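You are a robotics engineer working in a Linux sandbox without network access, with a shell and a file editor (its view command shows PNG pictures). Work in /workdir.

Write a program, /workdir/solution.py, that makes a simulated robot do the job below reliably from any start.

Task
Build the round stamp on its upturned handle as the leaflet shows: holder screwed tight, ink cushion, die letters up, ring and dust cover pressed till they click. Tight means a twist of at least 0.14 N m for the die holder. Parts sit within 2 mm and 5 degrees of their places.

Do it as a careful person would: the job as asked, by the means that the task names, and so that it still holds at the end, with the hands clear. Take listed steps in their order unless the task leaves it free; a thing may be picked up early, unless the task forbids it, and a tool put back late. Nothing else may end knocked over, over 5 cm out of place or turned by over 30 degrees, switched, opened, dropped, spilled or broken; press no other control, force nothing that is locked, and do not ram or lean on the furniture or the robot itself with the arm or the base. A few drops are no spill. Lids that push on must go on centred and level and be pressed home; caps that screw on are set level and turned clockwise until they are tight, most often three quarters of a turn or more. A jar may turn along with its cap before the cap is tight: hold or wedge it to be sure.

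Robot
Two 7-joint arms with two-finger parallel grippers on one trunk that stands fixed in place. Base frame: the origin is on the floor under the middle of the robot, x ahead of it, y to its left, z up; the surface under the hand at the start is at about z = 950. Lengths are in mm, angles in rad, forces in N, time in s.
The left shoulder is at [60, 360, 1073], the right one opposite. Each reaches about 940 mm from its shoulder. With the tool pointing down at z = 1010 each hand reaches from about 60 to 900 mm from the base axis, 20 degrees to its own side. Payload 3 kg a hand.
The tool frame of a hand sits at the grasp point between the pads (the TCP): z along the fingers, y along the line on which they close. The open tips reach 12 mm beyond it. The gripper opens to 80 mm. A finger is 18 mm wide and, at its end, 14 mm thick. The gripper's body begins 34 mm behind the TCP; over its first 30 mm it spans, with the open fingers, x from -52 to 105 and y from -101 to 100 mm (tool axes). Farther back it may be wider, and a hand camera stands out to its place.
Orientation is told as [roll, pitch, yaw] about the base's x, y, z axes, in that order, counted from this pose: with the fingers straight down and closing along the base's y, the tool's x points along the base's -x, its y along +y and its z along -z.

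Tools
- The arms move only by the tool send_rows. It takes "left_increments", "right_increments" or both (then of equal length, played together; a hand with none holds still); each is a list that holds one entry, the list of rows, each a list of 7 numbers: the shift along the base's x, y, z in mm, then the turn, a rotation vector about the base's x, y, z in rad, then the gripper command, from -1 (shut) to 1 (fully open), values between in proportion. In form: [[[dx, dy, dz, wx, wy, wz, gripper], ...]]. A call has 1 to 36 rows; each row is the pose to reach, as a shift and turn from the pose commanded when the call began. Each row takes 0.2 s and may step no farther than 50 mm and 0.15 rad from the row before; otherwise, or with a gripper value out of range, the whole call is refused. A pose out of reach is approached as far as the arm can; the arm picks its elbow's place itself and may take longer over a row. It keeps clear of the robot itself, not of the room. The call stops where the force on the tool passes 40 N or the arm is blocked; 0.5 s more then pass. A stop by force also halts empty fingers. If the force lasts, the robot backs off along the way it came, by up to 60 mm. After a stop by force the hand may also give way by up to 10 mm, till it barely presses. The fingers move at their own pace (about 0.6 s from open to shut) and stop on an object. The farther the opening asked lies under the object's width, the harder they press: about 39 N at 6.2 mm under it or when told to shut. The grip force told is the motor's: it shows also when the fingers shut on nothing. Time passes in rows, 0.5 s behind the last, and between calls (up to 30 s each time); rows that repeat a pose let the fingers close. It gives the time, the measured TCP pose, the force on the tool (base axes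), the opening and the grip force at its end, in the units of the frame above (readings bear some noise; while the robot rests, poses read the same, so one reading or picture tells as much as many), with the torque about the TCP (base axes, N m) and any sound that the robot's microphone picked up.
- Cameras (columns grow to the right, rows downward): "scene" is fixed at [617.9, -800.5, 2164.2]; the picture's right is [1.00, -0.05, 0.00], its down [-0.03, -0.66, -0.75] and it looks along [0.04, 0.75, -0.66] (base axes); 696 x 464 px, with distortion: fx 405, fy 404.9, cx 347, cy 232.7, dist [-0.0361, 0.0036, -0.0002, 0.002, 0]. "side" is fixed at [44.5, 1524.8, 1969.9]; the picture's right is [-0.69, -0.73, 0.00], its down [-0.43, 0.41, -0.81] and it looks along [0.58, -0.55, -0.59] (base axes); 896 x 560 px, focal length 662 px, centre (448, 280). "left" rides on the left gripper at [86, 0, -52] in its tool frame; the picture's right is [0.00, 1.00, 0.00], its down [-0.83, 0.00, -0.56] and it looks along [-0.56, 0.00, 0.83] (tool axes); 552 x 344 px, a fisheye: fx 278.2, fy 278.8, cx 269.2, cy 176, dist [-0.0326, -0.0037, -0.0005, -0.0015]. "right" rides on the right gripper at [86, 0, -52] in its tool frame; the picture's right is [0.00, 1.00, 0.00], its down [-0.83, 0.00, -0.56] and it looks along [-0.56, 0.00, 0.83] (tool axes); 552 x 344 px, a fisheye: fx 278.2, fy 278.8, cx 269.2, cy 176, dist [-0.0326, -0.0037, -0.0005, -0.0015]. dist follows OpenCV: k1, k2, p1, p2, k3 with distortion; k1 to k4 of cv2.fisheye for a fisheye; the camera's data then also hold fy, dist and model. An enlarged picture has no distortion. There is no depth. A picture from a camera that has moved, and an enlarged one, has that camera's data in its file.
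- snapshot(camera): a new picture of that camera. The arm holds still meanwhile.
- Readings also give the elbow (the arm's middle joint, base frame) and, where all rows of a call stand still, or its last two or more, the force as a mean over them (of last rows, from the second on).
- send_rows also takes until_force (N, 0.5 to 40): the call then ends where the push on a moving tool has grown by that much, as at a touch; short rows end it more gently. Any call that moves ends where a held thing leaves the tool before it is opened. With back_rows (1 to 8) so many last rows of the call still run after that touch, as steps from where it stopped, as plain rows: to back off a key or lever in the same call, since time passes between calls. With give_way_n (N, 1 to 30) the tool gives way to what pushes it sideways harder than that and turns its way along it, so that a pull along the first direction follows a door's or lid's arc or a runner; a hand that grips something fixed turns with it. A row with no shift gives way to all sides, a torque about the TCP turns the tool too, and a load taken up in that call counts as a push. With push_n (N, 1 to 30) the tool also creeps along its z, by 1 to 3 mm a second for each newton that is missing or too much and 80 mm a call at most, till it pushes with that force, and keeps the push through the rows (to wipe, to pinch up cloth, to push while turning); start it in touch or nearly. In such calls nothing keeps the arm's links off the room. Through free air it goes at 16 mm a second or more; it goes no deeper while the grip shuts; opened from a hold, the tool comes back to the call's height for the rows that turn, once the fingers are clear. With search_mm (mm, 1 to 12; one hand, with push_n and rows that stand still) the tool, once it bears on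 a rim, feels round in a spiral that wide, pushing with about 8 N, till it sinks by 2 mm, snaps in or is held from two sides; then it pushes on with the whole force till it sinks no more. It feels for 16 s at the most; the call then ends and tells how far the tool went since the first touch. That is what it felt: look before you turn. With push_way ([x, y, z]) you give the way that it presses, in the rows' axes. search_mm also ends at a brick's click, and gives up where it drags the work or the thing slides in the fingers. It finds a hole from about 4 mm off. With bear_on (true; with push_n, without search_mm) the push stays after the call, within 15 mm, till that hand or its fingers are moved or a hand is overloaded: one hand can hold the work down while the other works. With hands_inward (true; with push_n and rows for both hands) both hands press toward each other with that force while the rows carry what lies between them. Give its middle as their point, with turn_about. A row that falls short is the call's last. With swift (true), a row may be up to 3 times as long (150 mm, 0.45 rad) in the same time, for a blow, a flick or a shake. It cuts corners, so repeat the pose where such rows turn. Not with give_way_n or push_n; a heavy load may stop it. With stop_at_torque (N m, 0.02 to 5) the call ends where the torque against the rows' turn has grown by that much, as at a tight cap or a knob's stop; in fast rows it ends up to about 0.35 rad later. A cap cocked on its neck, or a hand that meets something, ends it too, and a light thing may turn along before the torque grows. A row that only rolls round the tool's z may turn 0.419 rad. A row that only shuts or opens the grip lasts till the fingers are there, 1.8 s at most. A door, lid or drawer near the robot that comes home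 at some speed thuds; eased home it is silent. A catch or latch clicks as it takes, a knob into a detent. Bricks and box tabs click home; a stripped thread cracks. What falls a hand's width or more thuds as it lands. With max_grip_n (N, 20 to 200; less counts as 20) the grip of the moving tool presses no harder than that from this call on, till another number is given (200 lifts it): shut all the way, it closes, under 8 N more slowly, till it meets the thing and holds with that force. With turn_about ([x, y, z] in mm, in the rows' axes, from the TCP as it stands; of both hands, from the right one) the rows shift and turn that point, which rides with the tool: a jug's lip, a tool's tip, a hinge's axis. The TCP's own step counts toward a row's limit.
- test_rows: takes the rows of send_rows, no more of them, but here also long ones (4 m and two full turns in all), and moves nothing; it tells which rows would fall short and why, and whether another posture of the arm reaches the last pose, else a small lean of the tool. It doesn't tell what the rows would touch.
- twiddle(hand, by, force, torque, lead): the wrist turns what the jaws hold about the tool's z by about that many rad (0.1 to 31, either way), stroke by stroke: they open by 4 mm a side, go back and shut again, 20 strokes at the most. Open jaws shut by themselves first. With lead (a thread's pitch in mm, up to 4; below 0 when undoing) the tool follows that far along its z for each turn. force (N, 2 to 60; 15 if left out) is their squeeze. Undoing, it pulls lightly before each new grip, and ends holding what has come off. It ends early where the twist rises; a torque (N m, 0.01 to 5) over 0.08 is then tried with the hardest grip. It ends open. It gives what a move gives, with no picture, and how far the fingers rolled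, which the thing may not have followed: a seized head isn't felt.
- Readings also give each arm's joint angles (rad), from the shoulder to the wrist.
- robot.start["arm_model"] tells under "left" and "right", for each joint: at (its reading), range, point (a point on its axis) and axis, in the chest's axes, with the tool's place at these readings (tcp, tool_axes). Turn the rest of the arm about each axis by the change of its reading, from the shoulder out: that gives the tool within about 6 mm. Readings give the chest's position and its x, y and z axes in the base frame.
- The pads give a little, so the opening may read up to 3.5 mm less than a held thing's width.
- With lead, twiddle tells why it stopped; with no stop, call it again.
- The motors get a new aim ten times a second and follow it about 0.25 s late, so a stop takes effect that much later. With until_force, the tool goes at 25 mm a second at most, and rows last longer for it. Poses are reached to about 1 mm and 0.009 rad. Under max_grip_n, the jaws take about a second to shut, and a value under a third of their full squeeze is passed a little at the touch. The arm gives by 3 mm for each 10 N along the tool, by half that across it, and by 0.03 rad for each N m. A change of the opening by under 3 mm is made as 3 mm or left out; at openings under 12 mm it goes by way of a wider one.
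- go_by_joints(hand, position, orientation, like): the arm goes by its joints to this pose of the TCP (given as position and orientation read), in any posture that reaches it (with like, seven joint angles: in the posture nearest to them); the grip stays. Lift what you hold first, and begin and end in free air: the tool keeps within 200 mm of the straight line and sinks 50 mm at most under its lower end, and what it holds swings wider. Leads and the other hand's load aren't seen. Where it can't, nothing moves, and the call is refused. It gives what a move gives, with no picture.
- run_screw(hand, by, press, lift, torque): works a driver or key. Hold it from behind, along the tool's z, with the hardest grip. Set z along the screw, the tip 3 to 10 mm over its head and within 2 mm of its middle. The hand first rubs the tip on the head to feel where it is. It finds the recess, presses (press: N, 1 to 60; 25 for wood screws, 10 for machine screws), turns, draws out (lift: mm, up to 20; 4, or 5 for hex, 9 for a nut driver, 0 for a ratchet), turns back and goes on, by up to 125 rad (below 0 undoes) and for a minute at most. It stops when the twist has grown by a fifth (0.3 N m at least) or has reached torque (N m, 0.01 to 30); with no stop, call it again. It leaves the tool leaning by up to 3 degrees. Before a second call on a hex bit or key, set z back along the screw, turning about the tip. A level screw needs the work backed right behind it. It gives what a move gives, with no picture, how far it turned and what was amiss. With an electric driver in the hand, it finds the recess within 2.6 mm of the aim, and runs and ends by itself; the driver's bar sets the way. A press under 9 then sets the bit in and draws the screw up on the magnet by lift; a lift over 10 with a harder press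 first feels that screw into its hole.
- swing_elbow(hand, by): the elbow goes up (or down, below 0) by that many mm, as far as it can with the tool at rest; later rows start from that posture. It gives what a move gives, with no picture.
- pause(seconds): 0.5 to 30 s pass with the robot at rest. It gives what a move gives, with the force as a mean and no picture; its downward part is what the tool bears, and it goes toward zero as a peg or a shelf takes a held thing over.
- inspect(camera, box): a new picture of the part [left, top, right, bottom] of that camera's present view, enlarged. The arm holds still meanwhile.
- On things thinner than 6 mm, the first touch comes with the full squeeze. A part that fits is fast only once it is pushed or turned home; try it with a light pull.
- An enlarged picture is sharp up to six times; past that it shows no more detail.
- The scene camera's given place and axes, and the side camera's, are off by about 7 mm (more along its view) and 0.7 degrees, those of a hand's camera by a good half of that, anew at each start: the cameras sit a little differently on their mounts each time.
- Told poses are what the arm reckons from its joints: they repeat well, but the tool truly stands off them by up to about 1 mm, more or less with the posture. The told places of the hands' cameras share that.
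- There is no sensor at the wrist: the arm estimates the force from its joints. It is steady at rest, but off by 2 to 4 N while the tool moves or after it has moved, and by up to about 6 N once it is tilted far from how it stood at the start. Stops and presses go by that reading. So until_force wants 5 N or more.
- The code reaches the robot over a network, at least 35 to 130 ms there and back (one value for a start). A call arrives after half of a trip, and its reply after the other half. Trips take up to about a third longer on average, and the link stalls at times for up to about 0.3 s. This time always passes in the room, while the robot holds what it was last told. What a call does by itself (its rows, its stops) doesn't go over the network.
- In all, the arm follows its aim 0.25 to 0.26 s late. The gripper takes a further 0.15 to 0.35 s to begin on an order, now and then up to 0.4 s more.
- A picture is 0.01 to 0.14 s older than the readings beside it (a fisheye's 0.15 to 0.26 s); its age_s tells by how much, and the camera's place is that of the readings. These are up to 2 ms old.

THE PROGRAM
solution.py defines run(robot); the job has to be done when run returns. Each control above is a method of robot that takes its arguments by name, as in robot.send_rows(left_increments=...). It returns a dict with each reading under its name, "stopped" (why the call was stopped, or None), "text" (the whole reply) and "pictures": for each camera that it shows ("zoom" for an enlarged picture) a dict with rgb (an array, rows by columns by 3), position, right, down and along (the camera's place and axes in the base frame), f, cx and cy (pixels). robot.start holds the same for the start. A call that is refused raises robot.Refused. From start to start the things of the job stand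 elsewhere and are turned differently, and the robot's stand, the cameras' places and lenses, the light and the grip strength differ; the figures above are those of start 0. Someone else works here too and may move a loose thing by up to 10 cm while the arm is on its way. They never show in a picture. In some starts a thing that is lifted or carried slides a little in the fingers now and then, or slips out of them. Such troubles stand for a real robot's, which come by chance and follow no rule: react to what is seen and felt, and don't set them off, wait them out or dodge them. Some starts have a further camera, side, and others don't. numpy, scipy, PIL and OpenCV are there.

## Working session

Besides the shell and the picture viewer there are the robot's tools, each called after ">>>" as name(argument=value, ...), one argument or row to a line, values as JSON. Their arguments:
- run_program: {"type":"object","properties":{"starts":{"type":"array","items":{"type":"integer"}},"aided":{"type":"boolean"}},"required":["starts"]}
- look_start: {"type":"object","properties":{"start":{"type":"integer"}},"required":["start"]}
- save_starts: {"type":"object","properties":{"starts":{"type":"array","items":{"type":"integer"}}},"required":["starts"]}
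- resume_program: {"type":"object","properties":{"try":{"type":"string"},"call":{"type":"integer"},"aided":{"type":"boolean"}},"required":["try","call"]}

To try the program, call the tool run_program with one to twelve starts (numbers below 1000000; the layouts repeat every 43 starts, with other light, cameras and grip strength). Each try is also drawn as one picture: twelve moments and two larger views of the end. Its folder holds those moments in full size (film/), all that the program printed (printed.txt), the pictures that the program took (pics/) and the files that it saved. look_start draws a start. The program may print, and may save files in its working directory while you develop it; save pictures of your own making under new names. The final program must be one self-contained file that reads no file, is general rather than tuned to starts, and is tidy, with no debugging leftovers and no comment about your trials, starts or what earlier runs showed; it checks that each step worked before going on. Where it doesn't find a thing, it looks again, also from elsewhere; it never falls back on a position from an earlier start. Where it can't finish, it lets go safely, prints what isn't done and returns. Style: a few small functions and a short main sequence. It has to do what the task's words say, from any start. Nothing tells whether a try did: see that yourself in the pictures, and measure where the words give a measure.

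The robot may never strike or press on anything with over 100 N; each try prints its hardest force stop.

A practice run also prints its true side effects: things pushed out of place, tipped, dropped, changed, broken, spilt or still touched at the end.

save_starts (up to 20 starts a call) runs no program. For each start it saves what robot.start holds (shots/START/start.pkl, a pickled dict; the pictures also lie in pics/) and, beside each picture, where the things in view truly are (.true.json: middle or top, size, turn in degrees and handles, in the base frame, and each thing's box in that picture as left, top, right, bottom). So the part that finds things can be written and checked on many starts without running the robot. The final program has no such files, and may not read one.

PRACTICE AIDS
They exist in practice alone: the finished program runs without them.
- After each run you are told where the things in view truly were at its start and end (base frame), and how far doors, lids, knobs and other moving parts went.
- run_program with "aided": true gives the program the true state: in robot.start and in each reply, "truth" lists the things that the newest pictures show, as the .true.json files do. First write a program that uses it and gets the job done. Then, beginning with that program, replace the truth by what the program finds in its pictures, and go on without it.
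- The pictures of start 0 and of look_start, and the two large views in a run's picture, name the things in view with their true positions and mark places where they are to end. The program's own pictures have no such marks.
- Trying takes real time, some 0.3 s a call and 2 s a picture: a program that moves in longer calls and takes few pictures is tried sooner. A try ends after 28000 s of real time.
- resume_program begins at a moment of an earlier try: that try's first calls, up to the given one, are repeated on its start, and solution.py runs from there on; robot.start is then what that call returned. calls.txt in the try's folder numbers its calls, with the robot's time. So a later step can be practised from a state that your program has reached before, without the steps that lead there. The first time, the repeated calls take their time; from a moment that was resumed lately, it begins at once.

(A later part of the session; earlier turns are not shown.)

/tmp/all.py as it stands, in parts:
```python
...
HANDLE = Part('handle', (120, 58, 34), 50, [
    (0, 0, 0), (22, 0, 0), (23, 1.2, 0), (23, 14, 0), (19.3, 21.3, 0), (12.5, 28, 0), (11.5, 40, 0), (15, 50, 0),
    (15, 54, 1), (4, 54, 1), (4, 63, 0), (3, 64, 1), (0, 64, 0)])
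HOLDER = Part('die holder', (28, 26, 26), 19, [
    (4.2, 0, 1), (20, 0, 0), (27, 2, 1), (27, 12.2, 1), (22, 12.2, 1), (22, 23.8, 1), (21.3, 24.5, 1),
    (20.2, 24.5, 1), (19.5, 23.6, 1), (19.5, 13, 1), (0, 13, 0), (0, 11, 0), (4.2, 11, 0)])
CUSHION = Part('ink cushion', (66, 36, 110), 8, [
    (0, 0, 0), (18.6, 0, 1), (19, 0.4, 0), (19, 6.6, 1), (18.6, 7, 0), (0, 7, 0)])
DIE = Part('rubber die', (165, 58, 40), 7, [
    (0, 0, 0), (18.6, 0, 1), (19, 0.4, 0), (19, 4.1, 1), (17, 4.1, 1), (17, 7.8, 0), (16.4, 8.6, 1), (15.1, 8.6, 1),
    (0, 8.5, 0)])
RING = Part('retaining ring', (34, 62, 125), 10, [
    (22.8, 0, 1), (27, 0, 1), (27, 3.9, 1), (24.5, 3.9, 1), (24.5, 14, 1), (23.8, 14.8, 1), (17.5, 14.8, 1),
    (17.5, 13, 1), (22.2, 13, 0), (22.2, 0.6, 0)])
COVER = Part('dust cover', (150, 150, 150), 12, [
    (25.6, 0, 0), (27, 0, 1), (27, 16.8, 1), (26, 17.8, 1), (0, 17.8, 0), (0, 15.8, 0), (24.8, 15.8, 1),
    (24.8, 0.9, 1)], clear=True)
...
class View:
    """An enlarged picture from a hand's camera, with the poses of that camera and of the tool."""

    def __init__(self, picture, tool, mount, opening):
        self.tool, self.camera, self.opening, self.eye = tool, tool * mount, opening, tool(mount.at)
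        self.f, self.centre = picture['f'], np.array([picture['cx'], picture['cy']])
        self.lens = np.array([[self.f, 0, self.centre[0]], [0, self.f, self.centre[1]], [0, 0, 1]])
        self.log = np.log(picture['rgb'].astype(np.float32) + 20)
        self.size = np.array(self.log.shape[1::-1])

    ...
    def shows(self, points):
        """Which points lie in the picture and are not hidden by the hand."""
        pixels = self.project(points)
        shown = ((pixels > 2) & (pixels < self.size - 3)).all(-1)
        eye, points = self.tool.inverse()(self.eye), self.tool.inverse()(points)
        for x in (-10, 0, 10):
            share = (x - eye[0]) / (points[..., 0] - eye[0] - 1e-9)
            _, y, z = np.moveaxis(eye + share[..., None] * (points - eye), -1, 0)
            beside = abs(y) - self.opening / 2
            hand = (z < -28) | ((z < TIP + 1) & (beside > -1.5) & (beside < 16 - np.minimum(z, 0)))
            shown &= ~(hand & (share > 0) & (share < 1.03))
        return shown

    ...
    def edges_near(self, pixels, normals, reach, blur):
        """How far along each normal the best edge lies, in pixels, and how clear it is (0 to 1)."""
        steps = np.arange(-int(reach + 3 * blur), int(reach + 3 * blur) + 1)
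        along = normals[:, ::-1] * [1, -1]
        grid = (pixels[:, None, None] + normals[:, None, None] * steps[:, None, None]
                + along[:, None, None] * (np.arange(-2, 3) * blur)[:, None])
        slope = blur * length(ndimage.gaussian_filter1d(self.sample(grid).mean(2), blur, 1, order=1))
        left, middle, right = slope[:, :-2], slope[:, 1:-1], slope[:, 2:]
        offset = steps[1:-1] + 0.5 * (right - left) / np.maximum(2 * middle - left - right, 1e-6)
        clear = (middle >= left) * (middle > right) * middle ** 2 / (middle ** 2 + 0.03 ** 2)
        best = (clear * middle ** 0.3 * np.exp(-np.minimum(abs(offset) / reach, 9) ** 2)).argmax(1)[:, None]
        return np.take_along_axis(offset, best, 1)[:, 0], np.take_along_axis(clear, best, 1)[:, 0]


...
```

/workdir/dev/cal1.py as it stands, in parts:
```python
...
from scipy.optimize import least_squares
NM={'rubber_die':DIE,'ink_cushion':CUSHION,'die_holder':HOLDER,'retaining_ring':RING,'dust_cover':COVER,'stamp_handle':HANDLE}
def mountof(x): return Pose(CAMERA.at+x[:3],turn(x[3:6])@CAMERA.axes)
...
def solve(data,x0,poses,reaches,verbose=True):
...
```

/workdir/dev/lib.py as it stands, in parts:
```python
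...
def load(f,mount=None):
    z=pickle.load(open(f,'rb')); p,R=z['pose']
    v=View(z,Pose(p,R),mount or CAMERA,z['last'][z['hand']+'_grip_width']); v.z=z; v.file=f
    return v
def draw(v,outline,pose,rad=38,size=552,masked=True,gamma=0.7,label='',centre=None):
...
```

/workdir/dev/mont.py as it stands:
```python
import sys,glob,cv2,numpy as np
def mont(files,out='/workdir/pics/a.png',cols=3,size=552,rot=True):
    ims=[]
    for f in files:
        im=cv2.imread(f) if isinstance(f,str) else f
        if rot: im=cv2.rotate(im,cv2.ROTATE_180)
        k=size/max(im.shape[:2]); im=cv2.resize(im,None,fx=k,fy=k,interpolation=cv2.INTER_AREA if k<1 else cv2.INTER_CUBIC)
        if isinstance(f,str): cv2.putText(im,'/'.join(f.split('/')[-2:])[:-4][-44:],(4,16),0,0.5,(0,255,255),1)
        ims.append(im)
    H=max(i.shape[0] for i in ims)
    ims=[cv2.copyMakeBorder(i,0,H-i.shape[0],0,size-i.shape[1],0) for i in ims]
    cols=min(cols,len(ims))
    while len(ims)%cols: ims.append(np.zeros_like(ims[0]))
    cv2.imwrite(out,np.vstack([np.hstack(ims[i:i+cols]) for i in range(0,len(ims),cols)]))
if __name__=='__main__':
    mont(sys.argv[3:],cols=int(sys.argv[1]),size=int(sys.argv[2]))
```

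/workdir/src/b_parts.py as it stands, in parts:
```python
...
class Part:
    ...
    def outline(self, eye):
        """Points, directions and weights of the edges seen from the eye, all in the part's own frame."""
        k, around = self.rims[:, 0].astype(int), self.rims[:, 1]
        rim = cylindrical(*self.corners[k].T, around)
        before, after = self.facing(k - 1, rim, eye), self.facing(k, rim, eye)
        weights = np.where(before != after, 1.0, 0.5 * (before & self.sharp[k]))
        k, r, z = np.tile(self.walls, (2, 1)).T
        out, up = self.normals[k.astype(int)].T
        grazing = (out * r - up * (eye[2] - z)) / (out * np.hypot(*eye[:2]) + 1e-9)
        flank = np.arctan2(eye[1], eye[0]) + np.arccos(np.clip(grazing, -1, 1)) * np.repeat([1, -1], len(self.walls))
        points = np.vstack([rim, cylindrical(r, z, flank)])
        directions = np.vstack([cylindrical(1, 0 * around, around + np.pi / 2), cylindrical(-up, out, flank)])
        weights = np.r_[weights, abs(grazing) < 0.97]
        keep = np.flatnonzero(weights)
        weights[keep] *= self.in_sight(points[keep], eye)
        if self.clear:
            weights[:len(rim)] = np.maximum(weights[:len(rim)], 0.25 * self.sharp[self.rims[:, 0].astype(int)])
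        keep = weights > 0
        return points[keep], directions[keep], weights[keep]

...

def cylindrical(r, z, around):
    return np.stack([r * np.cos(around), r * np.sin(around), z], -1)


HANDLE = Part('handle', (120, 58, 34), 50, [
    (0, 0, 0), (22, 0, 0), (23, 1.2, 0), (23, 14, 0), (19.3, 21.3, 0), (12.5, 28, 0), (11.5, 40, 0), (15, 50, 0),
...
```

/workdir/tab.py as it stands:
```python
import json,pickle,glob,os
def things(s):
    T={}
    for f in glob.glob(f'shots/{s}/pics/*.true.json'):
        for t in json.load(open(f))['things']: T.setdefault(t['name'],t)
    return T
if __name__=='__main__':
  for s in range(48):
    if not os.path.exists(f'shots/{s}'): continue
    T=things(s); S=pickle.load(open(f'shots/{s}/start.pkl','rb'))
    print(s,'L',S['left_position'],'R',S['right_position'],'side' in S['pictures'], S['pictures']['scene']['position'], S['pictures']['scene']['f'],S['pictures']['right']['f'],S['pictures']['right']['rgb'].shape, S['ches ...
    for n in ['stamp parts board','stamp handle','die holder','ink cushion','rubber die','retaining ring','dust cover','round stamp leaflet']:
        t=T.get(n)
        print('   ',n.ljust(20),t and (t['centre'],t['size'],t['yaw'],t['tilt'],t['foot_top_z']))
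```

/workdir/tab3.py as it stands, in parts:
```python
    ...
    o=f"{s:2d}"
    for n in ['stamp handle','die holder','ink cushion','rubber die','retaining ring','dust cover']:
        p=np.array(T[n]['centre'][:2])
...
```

```bash
cd /workdir; cat > src/a_head.py <<'E'
"""Builds the round stamp on its upturned handle. Lengths are in mm, angles in rad, forces in N."""
from dataclasses import dataclass
from itertools import product

import cv2
import numpy as np
from scipy import ndimage
from scipy.spatial import cKDTree
from scipy.spatial.transform import Rotation

X, Y, UP = np.eye(3)
FINGERS_DOWN = np.diag([-1.0, 1.0, -1.0])
TIP = 12.8  # how far the finger tips reach beyond the TCP
COUNTER = 950.0


class Stuck(Exception):
    """A step that did not work."""


# ---------------------------------------------------------------- geometry

def length(v):
    return np.linalg.norm(v, axis=-1)


def unit(v):
    return v / np.maximum(length(v), 1e-9)[..., None]


def turn(vector):
    return Rotation.from_rotvec(vector).as_matrix()


def turn_vector(matrix):
    return Rotation.from_matrix(matrix).as_rotvec()


def angle(a, b):
    return np.arctan2(length(np.cross(a, b)), np.dot(a, b))


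def swing(a, b):
    """The shortest turn that takes direction a to direction b, as a rotation vector."""
    axis = np.cross(a, b)
    return angle(a, b) * (unit(axis) if length(axis) > 1e-6 else X)


def cylindrical(r, z, around):
    return np.stack(np.broadcast_arrays(r * np.cos(around), r * np.sin(around), z), -1)


def level_grid(span, step):
    steps = np.arange(-int(span / step), int(span / step) + 1) * step
    return np.array(list(product(steps, steps, [0.0])))


@dataclass
class Pose:
    """A point and three axes (the columns). A part's point is the middle of its foot, its z points to its top."""
    at: np.ndarray
    axes: np.ndarray

    @staticmethod
    def standing(at, up=UP):
        return Pose(np.array(at, float), turn(swing(UP, up)))

    @staticmethod
    def of_tool(at, yaw, lean=(0, 0, 0)):
        return Pose(np.array(at, float), turn(lean) @ turn(UP * yaw) @ FINGERS_DOWN)

    @property
    def z(self):
        return self.axes[:, 2]

    def __call__(self, points):
        return self.at + np.asarray(points) @ self.axes.T

    def __mul__(self, other):
        return Pose(self(other.at), self.axes @ other.axes)

    def __add__(self, shift):
        return Pose(self.at + shift, self.axes)

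    def inverse(self):
        return Pose(-self.at @ self.axes, self.axes.T)


E
python3 - <<'E'
s=open('/workdir/src/b_parts.py').read()
s=s.replace('''def cylindrical(r, z, around):
    return np.stack([r * np.cos(around), r * np.sin(around), z], -1)


''','').replace('cylindrical(1, 0 * around, around + np.pi / 2)','cylindrical(1, 0, around + np.pi / 2)')
if not s.endswith('\n\n\n'): s=s.rstrip('\n')+'\n\n\n'
open('/workdir/src/b_parts.py','w').write(s.lstrip('\n'))
E
cat > src/c_vision.py <<'E'
# ---------------------------------------------------------------- fitting outlines to pictures

CAMERA = Pose(np.array([86.0, 0, -52]), np.array([[0, 1, 0], [-0.8275, 0, -0.5615], [-0.5615, 0, 0.8275]]).T)
PAD_EDGES = [((8.6, 49.5, -4.5), (8.6, 49.5, 7)), ((-8, 48.1, -5.8), (7, 48.1, -5.8)),
             ((8.6, 41, 9.7), (8.6, 48.5, 9.7)), ((-9, 41, -5.45), (-9, 47, -5.45)),
             ((8.75, 54.4, -4.5), (8.75, 54.4, 6)), ((-8.8, 40.05, -5), (-8.8, 40.05, 0.5))]
FREE = np.array([1e-3, 1e-3, 1e-3, 1, 1, 1])  # how firmly a fit keeps to its first guess: three shifts, three turns
LEVEL = np.array([1e-3, 1e-3, 1e-3, 1e7, 1e7, 1])
MOUNTED = np.array([1e-2, 1e-2, 1e-2, 2e4, 2e4, 2e4])


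def sample(image, pixels):
    flat = pixels.reshape(len(pixels), -1, 2).astype(np.float32)
    values = cv2.remap(image, flat, None, cv2.INTER_LINEAR, borderMode=cv2.BORDER_REPLICATE)
    return values.reshape(*pixels.shape[:-1], -1)


class View:
    """An enlarged picture from a hand's camera, with the poses of that camera and of the tool."""

    def __init__(self, picture, tool, mount, opening):
        self.tool, self.camera, self.opening, self.eye = tool, tool * mount, opening, tool(mount.at)
        self.f, self.centre = picture['f'], np.array([picture['cx'], picture['cy']])
        self.lens = np.array([[self.f, 0, self.centre[0]], [0, self.f, self.centre[1]], [0, 0, 1]])
        self.log = np.log(picture['rgb'].astype(np.float32) + 20)
        self.size = np.array(self.log.shape[1::-1])
        self.fields = {}

    def project(self, points):
        seen = (points - self.eye) @ self.camera.axes
        return self.centre + self.f * seen[..., :2] / np.maximum(seen[..., 2:], 1e-3)

    def shows(self, points):
        """Which points lie in the picture and are not hidden by the hand."""
        pixels = self.project(points)
        shown = ((pixels > 2) & (pixels < self.size - 3)).all(-1)
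        eye, points = self.tool.inverse()(self.eye), self.tool.inverse()(points)
        for x in (-10, 0, 10) if self.opening else ():
            share = (x - eye[0]) / (points[..., 0] - eye[0] - 1e-9)
            _, y, z = np.moveaxis(eye + share[..., None] * (points - eye), -1, 0)
            beside = abs(y) - self.opening / 2
            hand = (z < -28) | ((z < TIP + 1) & (beside > -1.5) & (beside < 16 - np.minimum(z, 0)))
            shown &= ~(hand & (share > 0) & (share < 1.03))
        return shown

    def trace(self, outline, pose):
        """The outline's points in sight, their directions, their weights and their normals in the picture."""
        points, directions, weights = outline(pose.inverse()(self.eye))
        shown = self.shows(pose(points))
        points, directions = pose(points[shown]), directions[shown] @ pose.axes.T
        normals = unit(self.project(points + 0.1 * directions) - self.project(points))[:, ::-1] * [1, -1]
        return points, directions, weights[shown], normals

    def edge_field(self, blur):
        """The direction of the edge at each pixel, as cosine and sine of its double, faded where there is none."""
        blur = max(round(blur, 1), 0.8)
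        if blur not in self.fields:
            smooth = cv2.GaussianBlur(self.log, (0, 0), blur)
            doubled = ((cv2.Sobel(smooth, -1, 1, 0) + 1j * cv2.Sobel(smooth, -1, 0, 1)) ** 2).sum(2) * (blur / 8) ** 2
            doubled /= abs(doubled) + 0.02 ** 2
            self.fields[blur] = cv2.GaussianBlur(np.dstack([doubled.real, doubled.imag]), (0, 0), blur)
        return self.fields[blur]

    def edges_near(self, pixels, normals, reach, blur):
        """How far along each normal the best edge lies, in pixels, and how clear it is (0 to 1)."""
        steps = np.arange(-int(reach + 3 * blur), int(reach + 3 * blur) + 1)
        along = normals[:, ::-1] * [1, -1]
        grid = (pixels[:, None, None] + normals[:, None, None] * steps[:, None, None]
                + along[:, None, None] * (np.arange(-2, 3) * blur)[:, None])
        slope = blur * length(ndimage.gaussian_filter1d(sample(self.log, grid).mean(2), blur, 1, order=1))
        left, middle, right = slope[:, :-2], slope[:, 1:-1], slope[:, 2:]
        offset = steps[1:-1] + 0.5 * (right - left) / np.maximum(2 * middle - left - right, 1e-6)
        clear = (middle >= left) * (middle > right) * middle ** 2 / (middle ** 2 + 0.03 ** 2)
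        best = (clear * middle ** 0.3 * np.exp(-np.minimum(abs(offset) / reach, 9) ** 2)).argmax(1)[:, None]
        return np.take_along_axis(offset, best, 1)[:, 0], np.take_along_axis(clear, best, 1)[:, 0]


def edge_match(outline, pose, view, shifts, grain):
    """How well the picture's edges follow the outline (up to 1), for each shift of the pose."""
    points, _, weights, normals = view.trace(outline, pose)
    if len(points) < 20:
        return np.zeros(len(shifts))
    some = np.linspace(0, len(points) - 1, 110).astype(int)
    doubled = (normals[some] @ [1, 1j]) ** 2 * weights[some] / weights[some].sum()
    field = view.edge_field(0.4 * grain * view.f / ((pose.at - view.eye) @ view.camera.z))
    seen = sample(field, view.project(points[some, None] + shifts))
    return doubled.real @ seen[..., 0] + doubled.imag @ seen[..., 1]


def refine(outline, pose, views, stiffness, reaches=(2.5, 2, 1.5, 1.2, 1, 0.8, 0.6, 0.5)):
    """Moves a pose till its outline lies on the pictures' edges. Gives the share of the outline found and the pose."""
    start = pose
    for reach in reaches:
        rows, errors, weights, found, total = [], [], [], 0, 0
        for view in views:
            points, directions, weight, normals = view.trace(outline, pose)
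            if len(points) < 20:
                continue
            across, pixels = unit(np.cross(points - view.eye, directions)), view.project(points)
            scale = ((view.project(points + across) - pixels) * normals).sum(1)
            per_mm = np.median(abs(scale))
            span = max(reach * per_mm, 1.2)
            offset, clear = view.edges_near(pixels, normals, span, max(0.9, 0.16 * per_mm))
            agree = clear * np.exp(-np.minimum(abs(offset) / span, 9) ** 2)
            rows.append(np.hstack([across, np.cross(points - pose.at, across)]))
            errors.append(np.where(agree > 1e-6, offset / scale, 0))
            weights.append(weight * agree * min(per_mm / 3, 1) ** 2)
            found, total = found + weight @ agree, total + weight.sum()
        if not rows:
            return 0.0, pose
        rows, errors, weights = np.vstack(rows), np.concatenate(errors), np.concatenate(weights)
        drift = np.r_[pose.at - start.at, turn_vector(pose.axes @ start.axes.T)]
        step = np.linalg.solve((rows.T * weights) @ rows + np.diag(stiffness),
                               (rows.T * weights) @ errors - stiffness * drift)
        pose = Pose(pose.at + step[:3], turn(step[3:]) @ pose.axes)
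    return found / total, pose


def pad_outline(_eye):
    """The straight edges of the two open fingers, in the frame of a camera that sits as it should."""
    ends = CAMERA.inverse()(np.vstack([PAD_EDGES, np.multiply(PAD_EDGES, [1, -1, 1])]))
    lines = [np.linspace(a, b, int(2 * length(b - a))) for a, b in ends]
    points = np.vstack(lines)
    return points, np.vstack([unit(np.gradient(line, axis=0)) for line in lines]), np.ones(len(points))


def camera_mount(picture):
    """How the camera truly sits on its hand, from an enlarged picture of the open fingers."""
    view = View(picture, Pose.standing([0, 0, 0]), CAMERA, 0)
    shifts = np.vstack([level_grid(9, 0.7) + UP * depth for depth in np.arange(-10, 10.1, 1.25)]) @ CAMERA.axes.T
    guess = CAMERA + shifts[edge_match(pad_outline, CAMERA, view, shifts, 1).argmax()]
    share, seen = refine(pad_outline, guess, [view], MOUNTED, (1, 0.8, 0.6, 0.5, 0.4, 0.4))
    return share, CAMERA * seen.inverse() * CAMERA


E
cat > dev/t2.py <<'E'
from lib import *
for f in sorted(glob.glob('runs/0[12][0-9]_start*/*pads*.pkl')):
    z=pickle.load(open(f,'rb'))
    if z['last'][z['hand']+'_grip_width']<79: continue
    t=time.time(); s,m=camera_mount(z); print(f,z['hand'],round(s,2),m.at-CAMERA.at,np.degrees(turn_vector(m.axes@CAMERA.axes.T)),round(time.time()-t,2))
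E
python3 dev/t2.py
```

```text
/tmp/all.py:254: RuntimeWarning: divide by zero encountered in scalar divide
  field = view.edge_field(0.4 * grain * view.f / ((pose.at - view.eye) @ view.camera.z))
Traceback (most recent call last):
  File "/workdir/dev/t2.py", line 5, in <module>
    t=time.time(); s,m=camera_mount(z); print(f,z['hand'],round(s,2),m.at-CAMERA.at,np.degrees(turn_vector(m.axes@CAMERA.axes.T)),round(time.time()-t,2))
                       ~~~~~~~~~~~~^^^
  File "/tmp/all.py", line 300, in camera_mount
    guess = CAMERA + shifts[edge_match(pad_outline, CAMERA, view, shifts, 1).argmax()]
                            ~~~~~~~~~~^^^^^^^^^^^^^^^^^^^^^^^^^^^^^^^^^^^^^^
  File "/tmp/all.py", line 254, in edge_match
    field = view.edge_field(0.4 * grain * view.f / ((pose.at - view.eye) @ view.camera.z))
  File "/tmp/all.py", line 227, in edge_field
    smooth = cv2.GaussianBlur(self.log, (0, 0), blur)
cv2.error: OpenCV(4.12.0) /io/opencv/modules/imgproc/src/smooth.dispatch.cpp:293: error: (-215:Assertion failed) ksize.width > 0 && ksize.width % 2 == 1 && ksize.height > 0 && ksize.height % 2 == 1 in function 'createGaussianKernels'
```

```bash
cd /workdir; sed -i 's|view.f / ((pose.at - view.eye) @ view.camera.z))|view.f / ((points.mean(0) - view.eye) @ view.camera.z))|' src/c_vision.py; python3 dev/t2.py
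```

```text
runs/018_start0/007_pads.pkl right 0.96 [ 3.8  -4.48 -1.68] [-0.07  0.    0.06] 0.15
runs/019_start0/001_padsL.pkl left 0.92 [ 3.68  2.31 -3.51] [-0.19 -0.05  0.12] 0.08
runs/019_start0/002_pads.pkl right 0.98 [ 3.8  -4.5  -1.64] [-0.05 -0.01  0.04] 0.08
runs/019_start0/025_pads.pkl right 0.88 [ 3.82 -4.5  -1.69] [-0.1   0.02  0.06] 0.08
runs/019_start27/001_padsL.pkl left 0.92 [1.27 5.09 2.26] [-0.05  0.01 -0.02] 0.08
runs/019_start27/002_pads.pkl right 0.97 [-4.05  1.2  -1.77] [ 0.11 -0.01 -0.05] 0.08
runs/019_start27/023_pads.pkl right 0.91 [-4.    1.2  -1.76] [ 0.12 -0.02 -0.05] 0.07
runs/020_start1/001_padsL.pkl left 0.58 [-7.65  1.32  5.06] [-0.13  0.04  0.02] 0.07
runs/020_start1/011_pads.pkl right 0.92 [2.53 1.54 0.96] [-0.26 -0.01  0.16] 0.08
runs/020_start1/017_pads.pkl right 0.96 [2.57 1.54 0.94] [-0.25 -0.01  0.16] 0.07
runs/020_start11/001_padsL.pkl left 0.88 [ 1.49  0.03 -3.19] [ 0.09 -0.04 -0.04] 0.08
runs/020_start11/011_pads.pkl right 0.98 [-3.53 -0.5   1.55] [-0.17  0.02  0.13] 0.08
runs/020_start11/017_pads.pkl right 0.96 [-3.55 -0.48  1.55] [-0.16  0.01  0.13] 0.08
runs/020_start14/001_padsL.pkl left 0.89 [-4.23  1.2   1.68] [ 0.07 -0.01 -0.12] 0.08
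runs/020_start14/011_pads.pkl right 0.89 [-2.6  -2.24  2.63] [ 0.27 -0.05 -0.22] 0.07
runs/020_start14/017_pads.pkl right 0.89 [-2.57 -2.23  2.59] [ 0.31 -0.04 -0.23] 0.08
runs/020_start3/001_padsL.pkl left 0.88 [ 4.39  1.93 -1.81] [-0.01 -0.01 -0.06] 0.08
runs/020_start3/011_pads.pkl right 0.95 [-7.39 -2.87  5.31] [ 0.02 -0.01  0.01] 0.08
runs/020_start3/017_pads.pkl right 0.96 [-7.38 -2.96  5.37] [ 0.05 -0.03 -0.07] 0.08
runs/020_start5/001_padsL.pkl left 0.91 [ 3.37 -2.22  0.67] [-0.13 -0.    0.09] 0.08
runs/020_start5/011_pads.pkl right 0.9 [ 3.32  2.83 -0.63] [ 0.41 -0.02 -0.33] 0.07
runs/020_start5/017_pads.pkl right 0.91 [ 3.35  2.8  -0.61] [ 0.4  -0.02 -0.35] 0.08
runs/020_start8/001_padsL.pkl left 0.86 [-1.28 -2.04  0.29] [ 0.16 -0.04 -0.03] 0.08
runs/020_start8/011_pads.pkl right 0.97 [-4.2   1.65  3.47] [ 0.01 -0.01  0.  ] 0.08
runs/020_start8/017_pads.pkl right 0.96 [-4.22  1.63  3.49] [ 0.01 -0.01 -0.01] 0.08
runs/022_start37/001_pads.pkl right 0.97 [ 4.36 -1.05 -3.66] [-0.09  0.01  0.05] 0.09
runs/022_start37/004_pads.pkl right 0.97 [ 4.36 -1.05 -3.67] [-0.09  0.01  0.05] 0.12
```

```bash
cd /workdir; cat > dev/t3.py <<'E'
from lib import *
NM={'rubber_die':DIE,'ink_cushion':CUSHION,'die_holder':HOLDER,'retaining_ring':RING,'dust_cover':COVER,'stamp_handle':HANDLE}
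z=pickle.load(open('runs/020_start1/001_padsL.pkl','rb')); s,m=camera_mount(z)
v=View(z,Pose.standing([0,0,0]),m,0); v.z=z
ims=[draw(v,pad_outline,CAMERA,rad=62,masked=False)]
def tilts(): return [UP]+[cylindrical(np.sin(t),np.cos(t),a) for t,n in((0.17,6),(0.34,12)) for a in np.arange(n)*2*np.pi/n]
for run in sorted(glob.glob('runs/020_start*')+glob.glob('runs/019_start*')):
    s,m=camera_mount(pickle.load(open(sorted(glob.glob(run+'/*_pads.pkl'))[0],'rb')))
    for n,part in NM.items():
        for f in glob.glob(f'{run}/???_{n}.pkl'):
            v=load(f,m); t=v.z['truth'][n.replace('_',' ')]; c=np.array(t['centre']); t0=time.time()
            sh=level_grid(10,1); C=[]
            for up in tilts():
                g=Pose.standing(c-up*part.height/2+[3,-2,1],up); e=edge_match(part.outline,g,v,sh,1); C.append((e.max(),g+sh[e.argmax()]))
            C.sort(key=lambda c:-c[0])
            R=[refine(part.outline,g,[v],FREE) for e,g in C[:3]]; sc,p=max(R,key=lambda r:r[0])
            print(run[5:],n.ljust(15),round(C[0][0],2),np.round([r[0] for r in R],2),p([0,0,part.height/2])-c,t['tilt'],np.degrees(angle(p.z,UP)).round(1),round(time.time()-t0,2))
            if t['tilt']>5 or n=='dust_cover': ims.append(draw(v,part.outline,p,size=380,label=run[5:]))
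mont(ims[:20],cols=5,size=380,rot=False)
E
python3 dev/t3.py
```

```text
019_start0 rubber_die      0.9 [0.88 0.88 0.88] [-1.01 -0.12 -0.48] 0 1.5 0.14
019_start0 ink_cushion     0.94 [0.96 0.96 0.69] [-1.01 -0.09 -0.01] 0 0.3 0.08
019_start0 die_holder      0.69 [0.83 0.83 0.57] [-0.51  0.1  -0.87] 17 16.6 0.16
019_start0 retaining_ring  0.95 [0.87 0.87 0.87] [-0.02  0.1   0.64] 0 0.7 0.17
019_start0 dust_cover      0.73 [0.68 0.63 0.62] [-0.97  0.15  0.55] 17 17.6 0.13
019_start0 stamp_handle    0.7 [0.74 0.67 0.65] [-0.41  2.89 -0.94] 0 0.8 0.13
019_start27 rubber_die      0.92 [0.88 0.89 0.88] [-0.02 -0.22 -0.78] 0 0.9 0.12
019_start27 ink_cushion     0.97 [0.98 0.98 0.98] [-0.15 -0.12 -0.01] 0 3.7 0.09
019_start27 die_holder      0.72 [0.83 0.81 0.83] [-0.17 -0.13  0.27] 15 15.3 0.15
019_start27 dust_cover      0.72 [0.62 0.69 0.54] [ 0.21 -0.27  0.84] 0 0.6 0.15
020_start1 rubber_die      0.87 [0.86 0.85 0.87] [-0.16 -0.35  0.08] 0 1.2 0.11
020_start1 ink_cushion     0.94 [0.96 0.96 0.96] [0.64 0.52 0.05] 0 0.4 0.09
020_start1 die_holder      0.67 [0.8  0.8  0.72] [ 0.24 -0.7  -0.17] 15 14.9 0.15
020_start1 retaining_ring  0.82 [0.82 0.82 0.82] [-0.11 -0.42  0.72] 13 13.1 0.15
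020_start1 dust_cover      0.52 [0.72 0.72 0.39] [ 0.44 -0.73 -0.46] 15 15.4 0.13
020_start11 rubber_die      0.9 [0.87 0.87 0.87] [ 0.23  1.19 -0.54] 0 1.8 0.11
020_start11 ink_cushion     0.93 [0.97 0.97 0.97] [ 0.43  1.42 -0.1 ] 0 0.5 0.1
020_start11 die_holder      0.78 [0.86 0.69 0.7 ] [-0.62 -0.61 -0.47] 0 0.6 0.16
020_start11 retaining_ring  0.88 [0.88 0.89 0.88] [-1.41 -0.03 -0.46] 12 12.6 0.15
020_start11 dust_cover      0.73 [0.65 0.72 0.65] [-0.13 -0.23 -0.85] 0 0.5 0.15
020_start14 rubber_die      0.89 [0.84 0.84 0.84] [-0.61 -0.06 -0.66] 0 1.3 0.14
020_start14 ink_cushion     0.94 [0.93 0.93 0.94] [ 0.19  1.02 -0.39] 0 0.4 0.09
020_start14 die_holder      0.72 [0.75 0.77 0.7 ] [-0.09 -0.01 -0.18] 16 15.5 0.16
020_start14 retaining_ring  0.9 [0.85 0.85 0.85] [ 0.46  0.33 -0.11] 19 18.0 0.14
020_start14 dust_cover      0.66 [0.66 0.53 0.47] [0.29 0.32 0.25] 17 16.5 0.14
020_start14 stamp_handle    0.68 [0.68 0.61 0.56] [-0.44  2.02 -1.32] 0 1.4 0.12
020_start3 rubber_die      0.91 [0.88 0.88 0.88] [ 0.19 -0.05 -0.25] 0 0.9 0.11
020_start3 ink_cushion     0.93 [0.97 0.7  0.7 ] [-0.04 -0.37  0.12] 0 0.3 0.09
020_start3 die_holder      0.78 [0.84 0.78 0.68] [-0.44  0.59 -0.27] 16 15.5 0.17
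020_start3 retaining_ring  0.9 [0.89 0.89 0.89] [ 0.35 -0.46  0.68] 0 0.2 0.14
020_start3 dust_cover      0.59 [0.64 0.51 0.49] [ 0.23 -0.51  0.28] 17 17.0 0.15
020_start5 rubber_die      0.88 [0.86 0.85 0.86] [ 1.04 -0.32 -0.39] 0 1.4 0.12
020_start5 ink_cushion     0.94 [0.94 0.94 0.68] [-0.57  0.78 -0.56] 0 0.3 0.11
020_start5 die_holder      0.81 [0.83 0.69 0.69] [ 0.58 -0.45  0.09] 0 1.0 0.16
020_start5 retaining_ring  0.87 [0.83 0.83 0.82] [0.21 0.69 0.2 ] 16 15.4 0.16
020_start5 dust_cover      0.46 [0.57 0.57 0.57] [ 0.5  -0.64 -0.05] 16 16.0 0.14
020_start5 stamp_handle    0.81 [0.7  0.66 0.72] [ 0.19  2.53 -0.82] 0 2.5 0.12
020_start8 rubber_die      0.88 [0.88 0.88 0.88] [ 0.35 -0.06 -0.32] 0 1.2 0.14
020_start8 ink_cushion     0.93 [0.96 0.72 0.7 ] [ 0.87  0.78 -0.29] 0 0.2 0.09
020_start8 die_holder      0.72 [0.8  0.83 0.82] [-0.16 -0.64 -0.06] 15 14.2 0.17
020_start8 retaining_ring  0.92 [0.9 0.9 0.9] [-0.06  0.32  0.64] 0 1.3 0.16
020_start8 dust_cover      0.62 [0.64 0.47 0.47] [ 0.01 -0.08 -0.26] 0 0.5 0.14
```

View /workdir/pics/a.png

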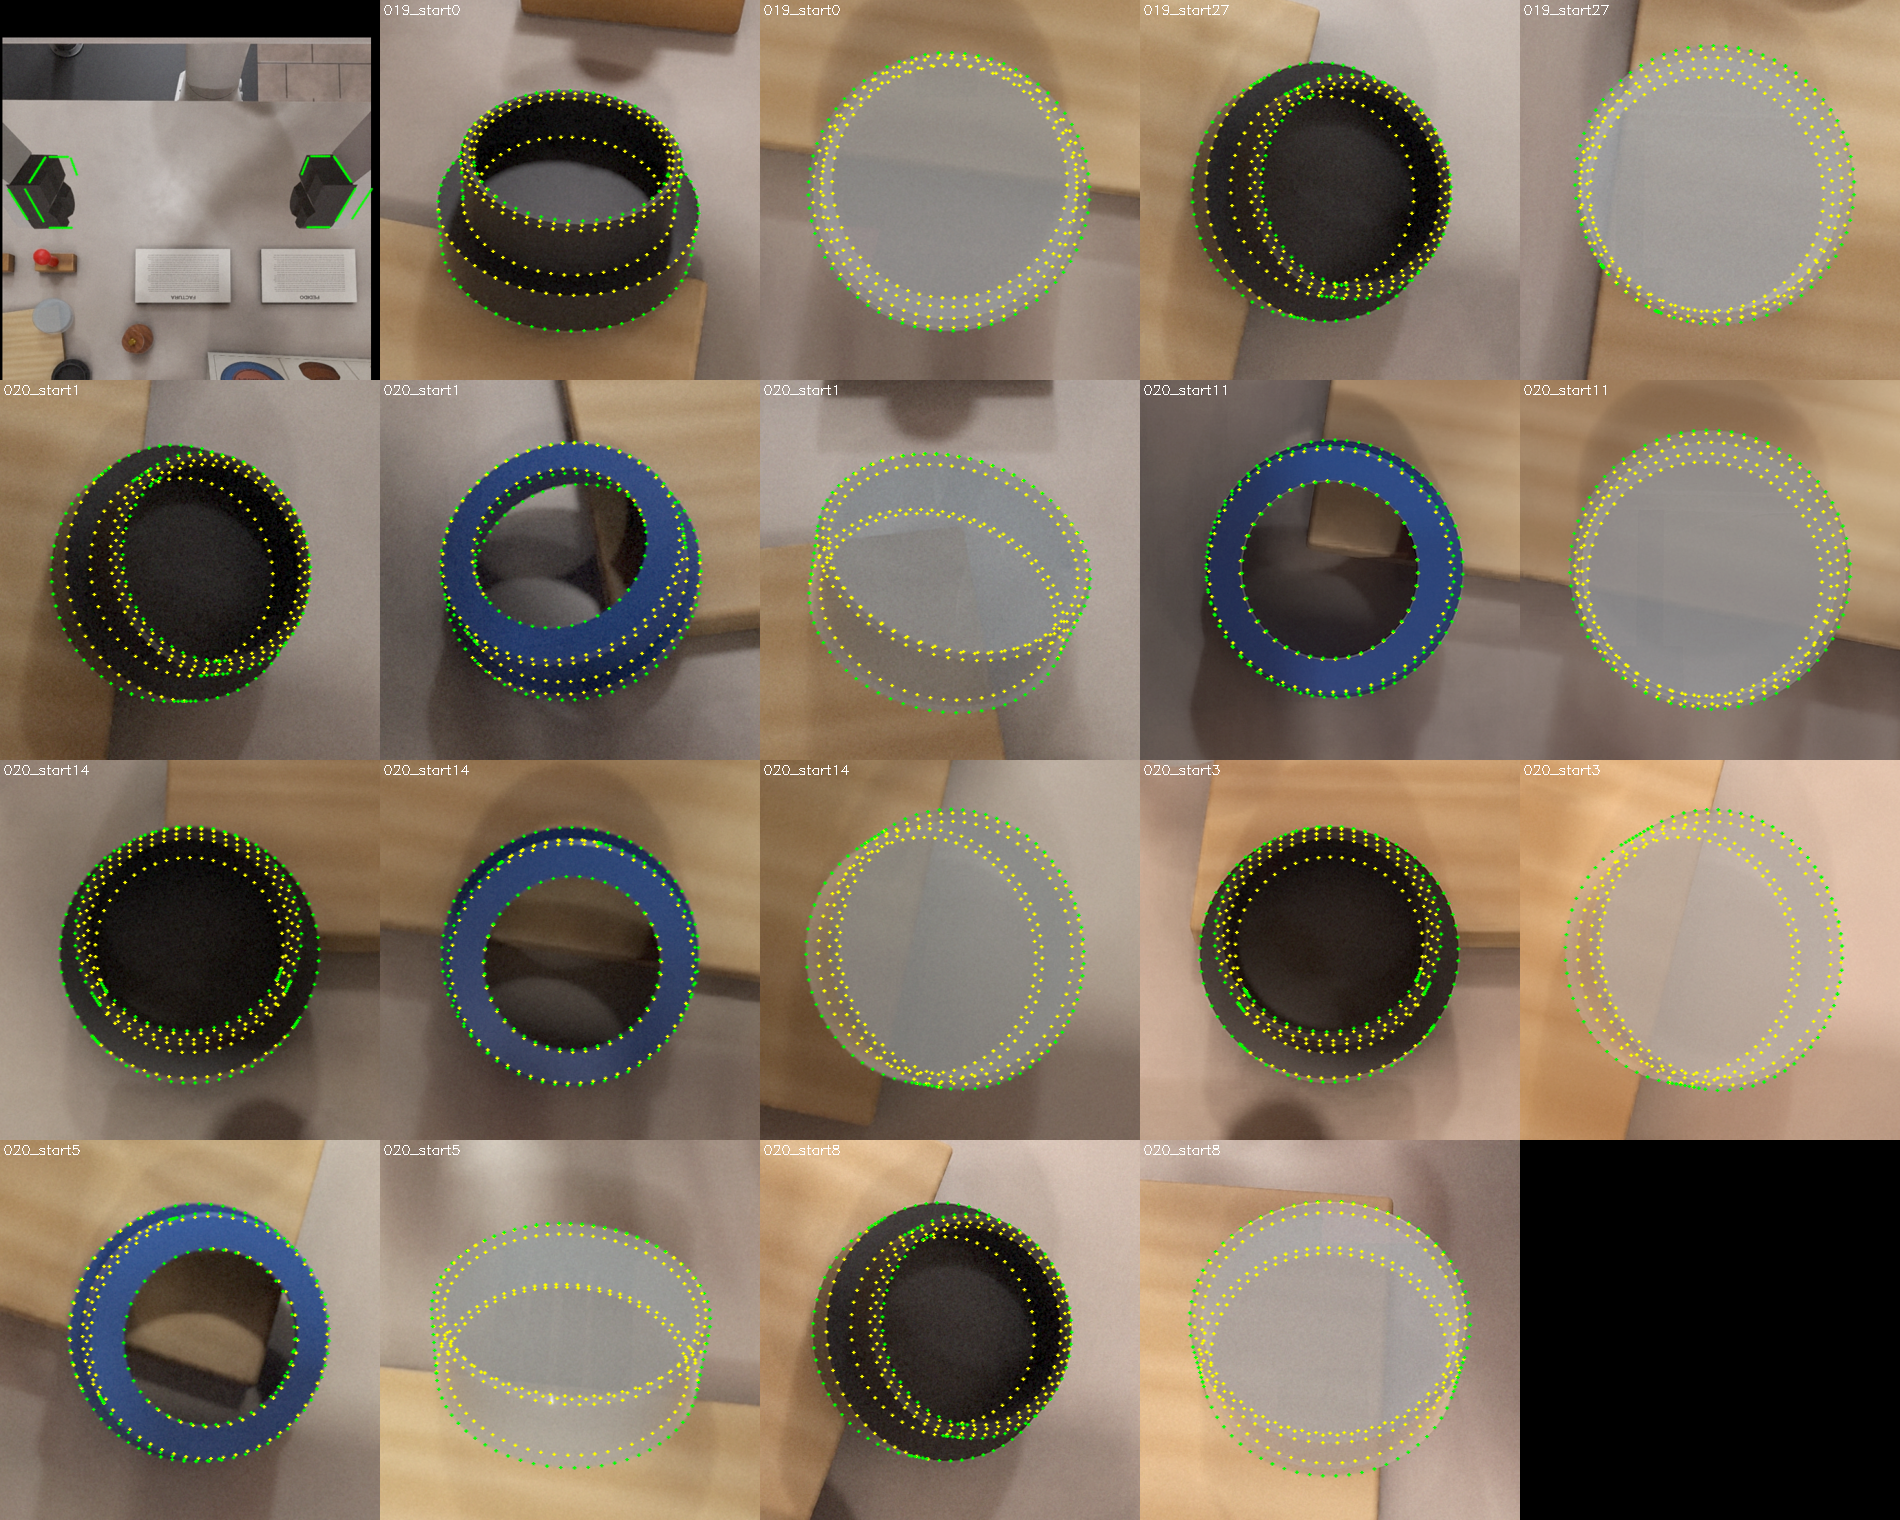

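```bash
cd /workdir; cat > dev/t4.py <<'E'
from lib import *
z=pickle.load(open('runs/020_start1/001_padsL.pkl','rb'))
view = View(z, Pose.standing([0, 0, 0]), CAMERA, 0)
for depth in np.arange(-18,18.1,1.5):
    shifts=(level_grid(10,0.7)+UP*depth)@CAMERA.axes.T; e=edge_match(pad_outline,CAMERA,view,shifts,1); print(depth,e.max().round(2),shifts[e.argmax()]@CAMERA.axes)
ims=[]
for run in('019_start0','020_start14','020_start5'):
    s,m=camera_mount(pickle.load(open(sorted(glob.glob(f'runs/{run}/*_pads.pkl'))[0],'rb')))
    v=load(glob.glob(f'runs/{run}/???_stamp_handle.pkl')[0],m); t=v.z['truth']['stamp handle']; g=Pose.standing([*t['centre'][:2],950])
    for st in(FREE,LEVEL):
        sc,p=refine(HANDLE.outline,g,[v],st); print(run,sc,p([0,0,54])-g([0,0,54]),np.degrees(p.z[:2]))
    ims.append(draw(v,HANDLE.outline,p,size=640,rad=36))
mont(ims,size=640,rot=False)
E
python3 dev/t4.py
```

```text
-18.0 0.26 [  4.9  -7.  -18. ]
-16.5 0.35 [ -1.4  -7.  -16.5]
-15.0 0.47 [ -0.7  -6.3 -15. ]
-13.5 0.59 [  0.7  -5.6 -13.5]
-12.0 0.77 [  1.4  -4.9 -12. ]
-10.5 0.49 [  0.   -4.2 -10.5]
-9.0 0.55 [ 3.5 -3.5 -9. ]
-7.5 0.42 [-2.1 -2.8 -7.5]
-6.0 0.41 [-3.5 -2.1 -6. ]
-4.5 0.36 [-4.2 -1.4 -4.5]
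-3.0 0.28 [-5.6 -0.7 -3. ]
-1.5 0.36 [ 9.1  0.  -1.5]
0.0 0.32 [ 9.8  1.4 -0. ]
1.5 0.29 [-9.1  2.1  1.5]
3.0 0.33 [-9.8  2.1  3. ]
4.5 0.3 [-7.7  5.6  4.5]
6.0 0.26 [9.8 4.9 6. ]
7.5 0.26 [-9.8  7.   7.5]
9.0 0.22 [-9.8  7.7  9. ]
10.5 0.22 [-7.   2.1 10.5]
12.0 0.2 [-8.4  2.8 12. ]
13.5 0.2 [-8.4  2.1 13.5]
15.0 0.2 [-9.1  2.8 15. ]
16.5 0.2 [-9.8  3.5 16.5]
18.0 0.16 [-1.4  9.8 18. ]
019_start0 0.7409404568154643 [-0.42  3.18 -0.94] [-0.02  0.76]
019_start0 0.7428528691371705 [-0.4   2.4  -0.62] [-0.  0.]
020_start14 0.6822445811294909 [-0.42  2.51 -1.31] [0.04 1.36]
020_start14 0.6982315906893692 [-0.41  1.72 -0.94] [0. 0.]
020_start5 0.6995296058310437 [ 0.19  2.7  -0.77] [-0.    1.03]
020_start5 0.7024012953001783 [ 0.18  2.   -0.51] [0. 0.]
```

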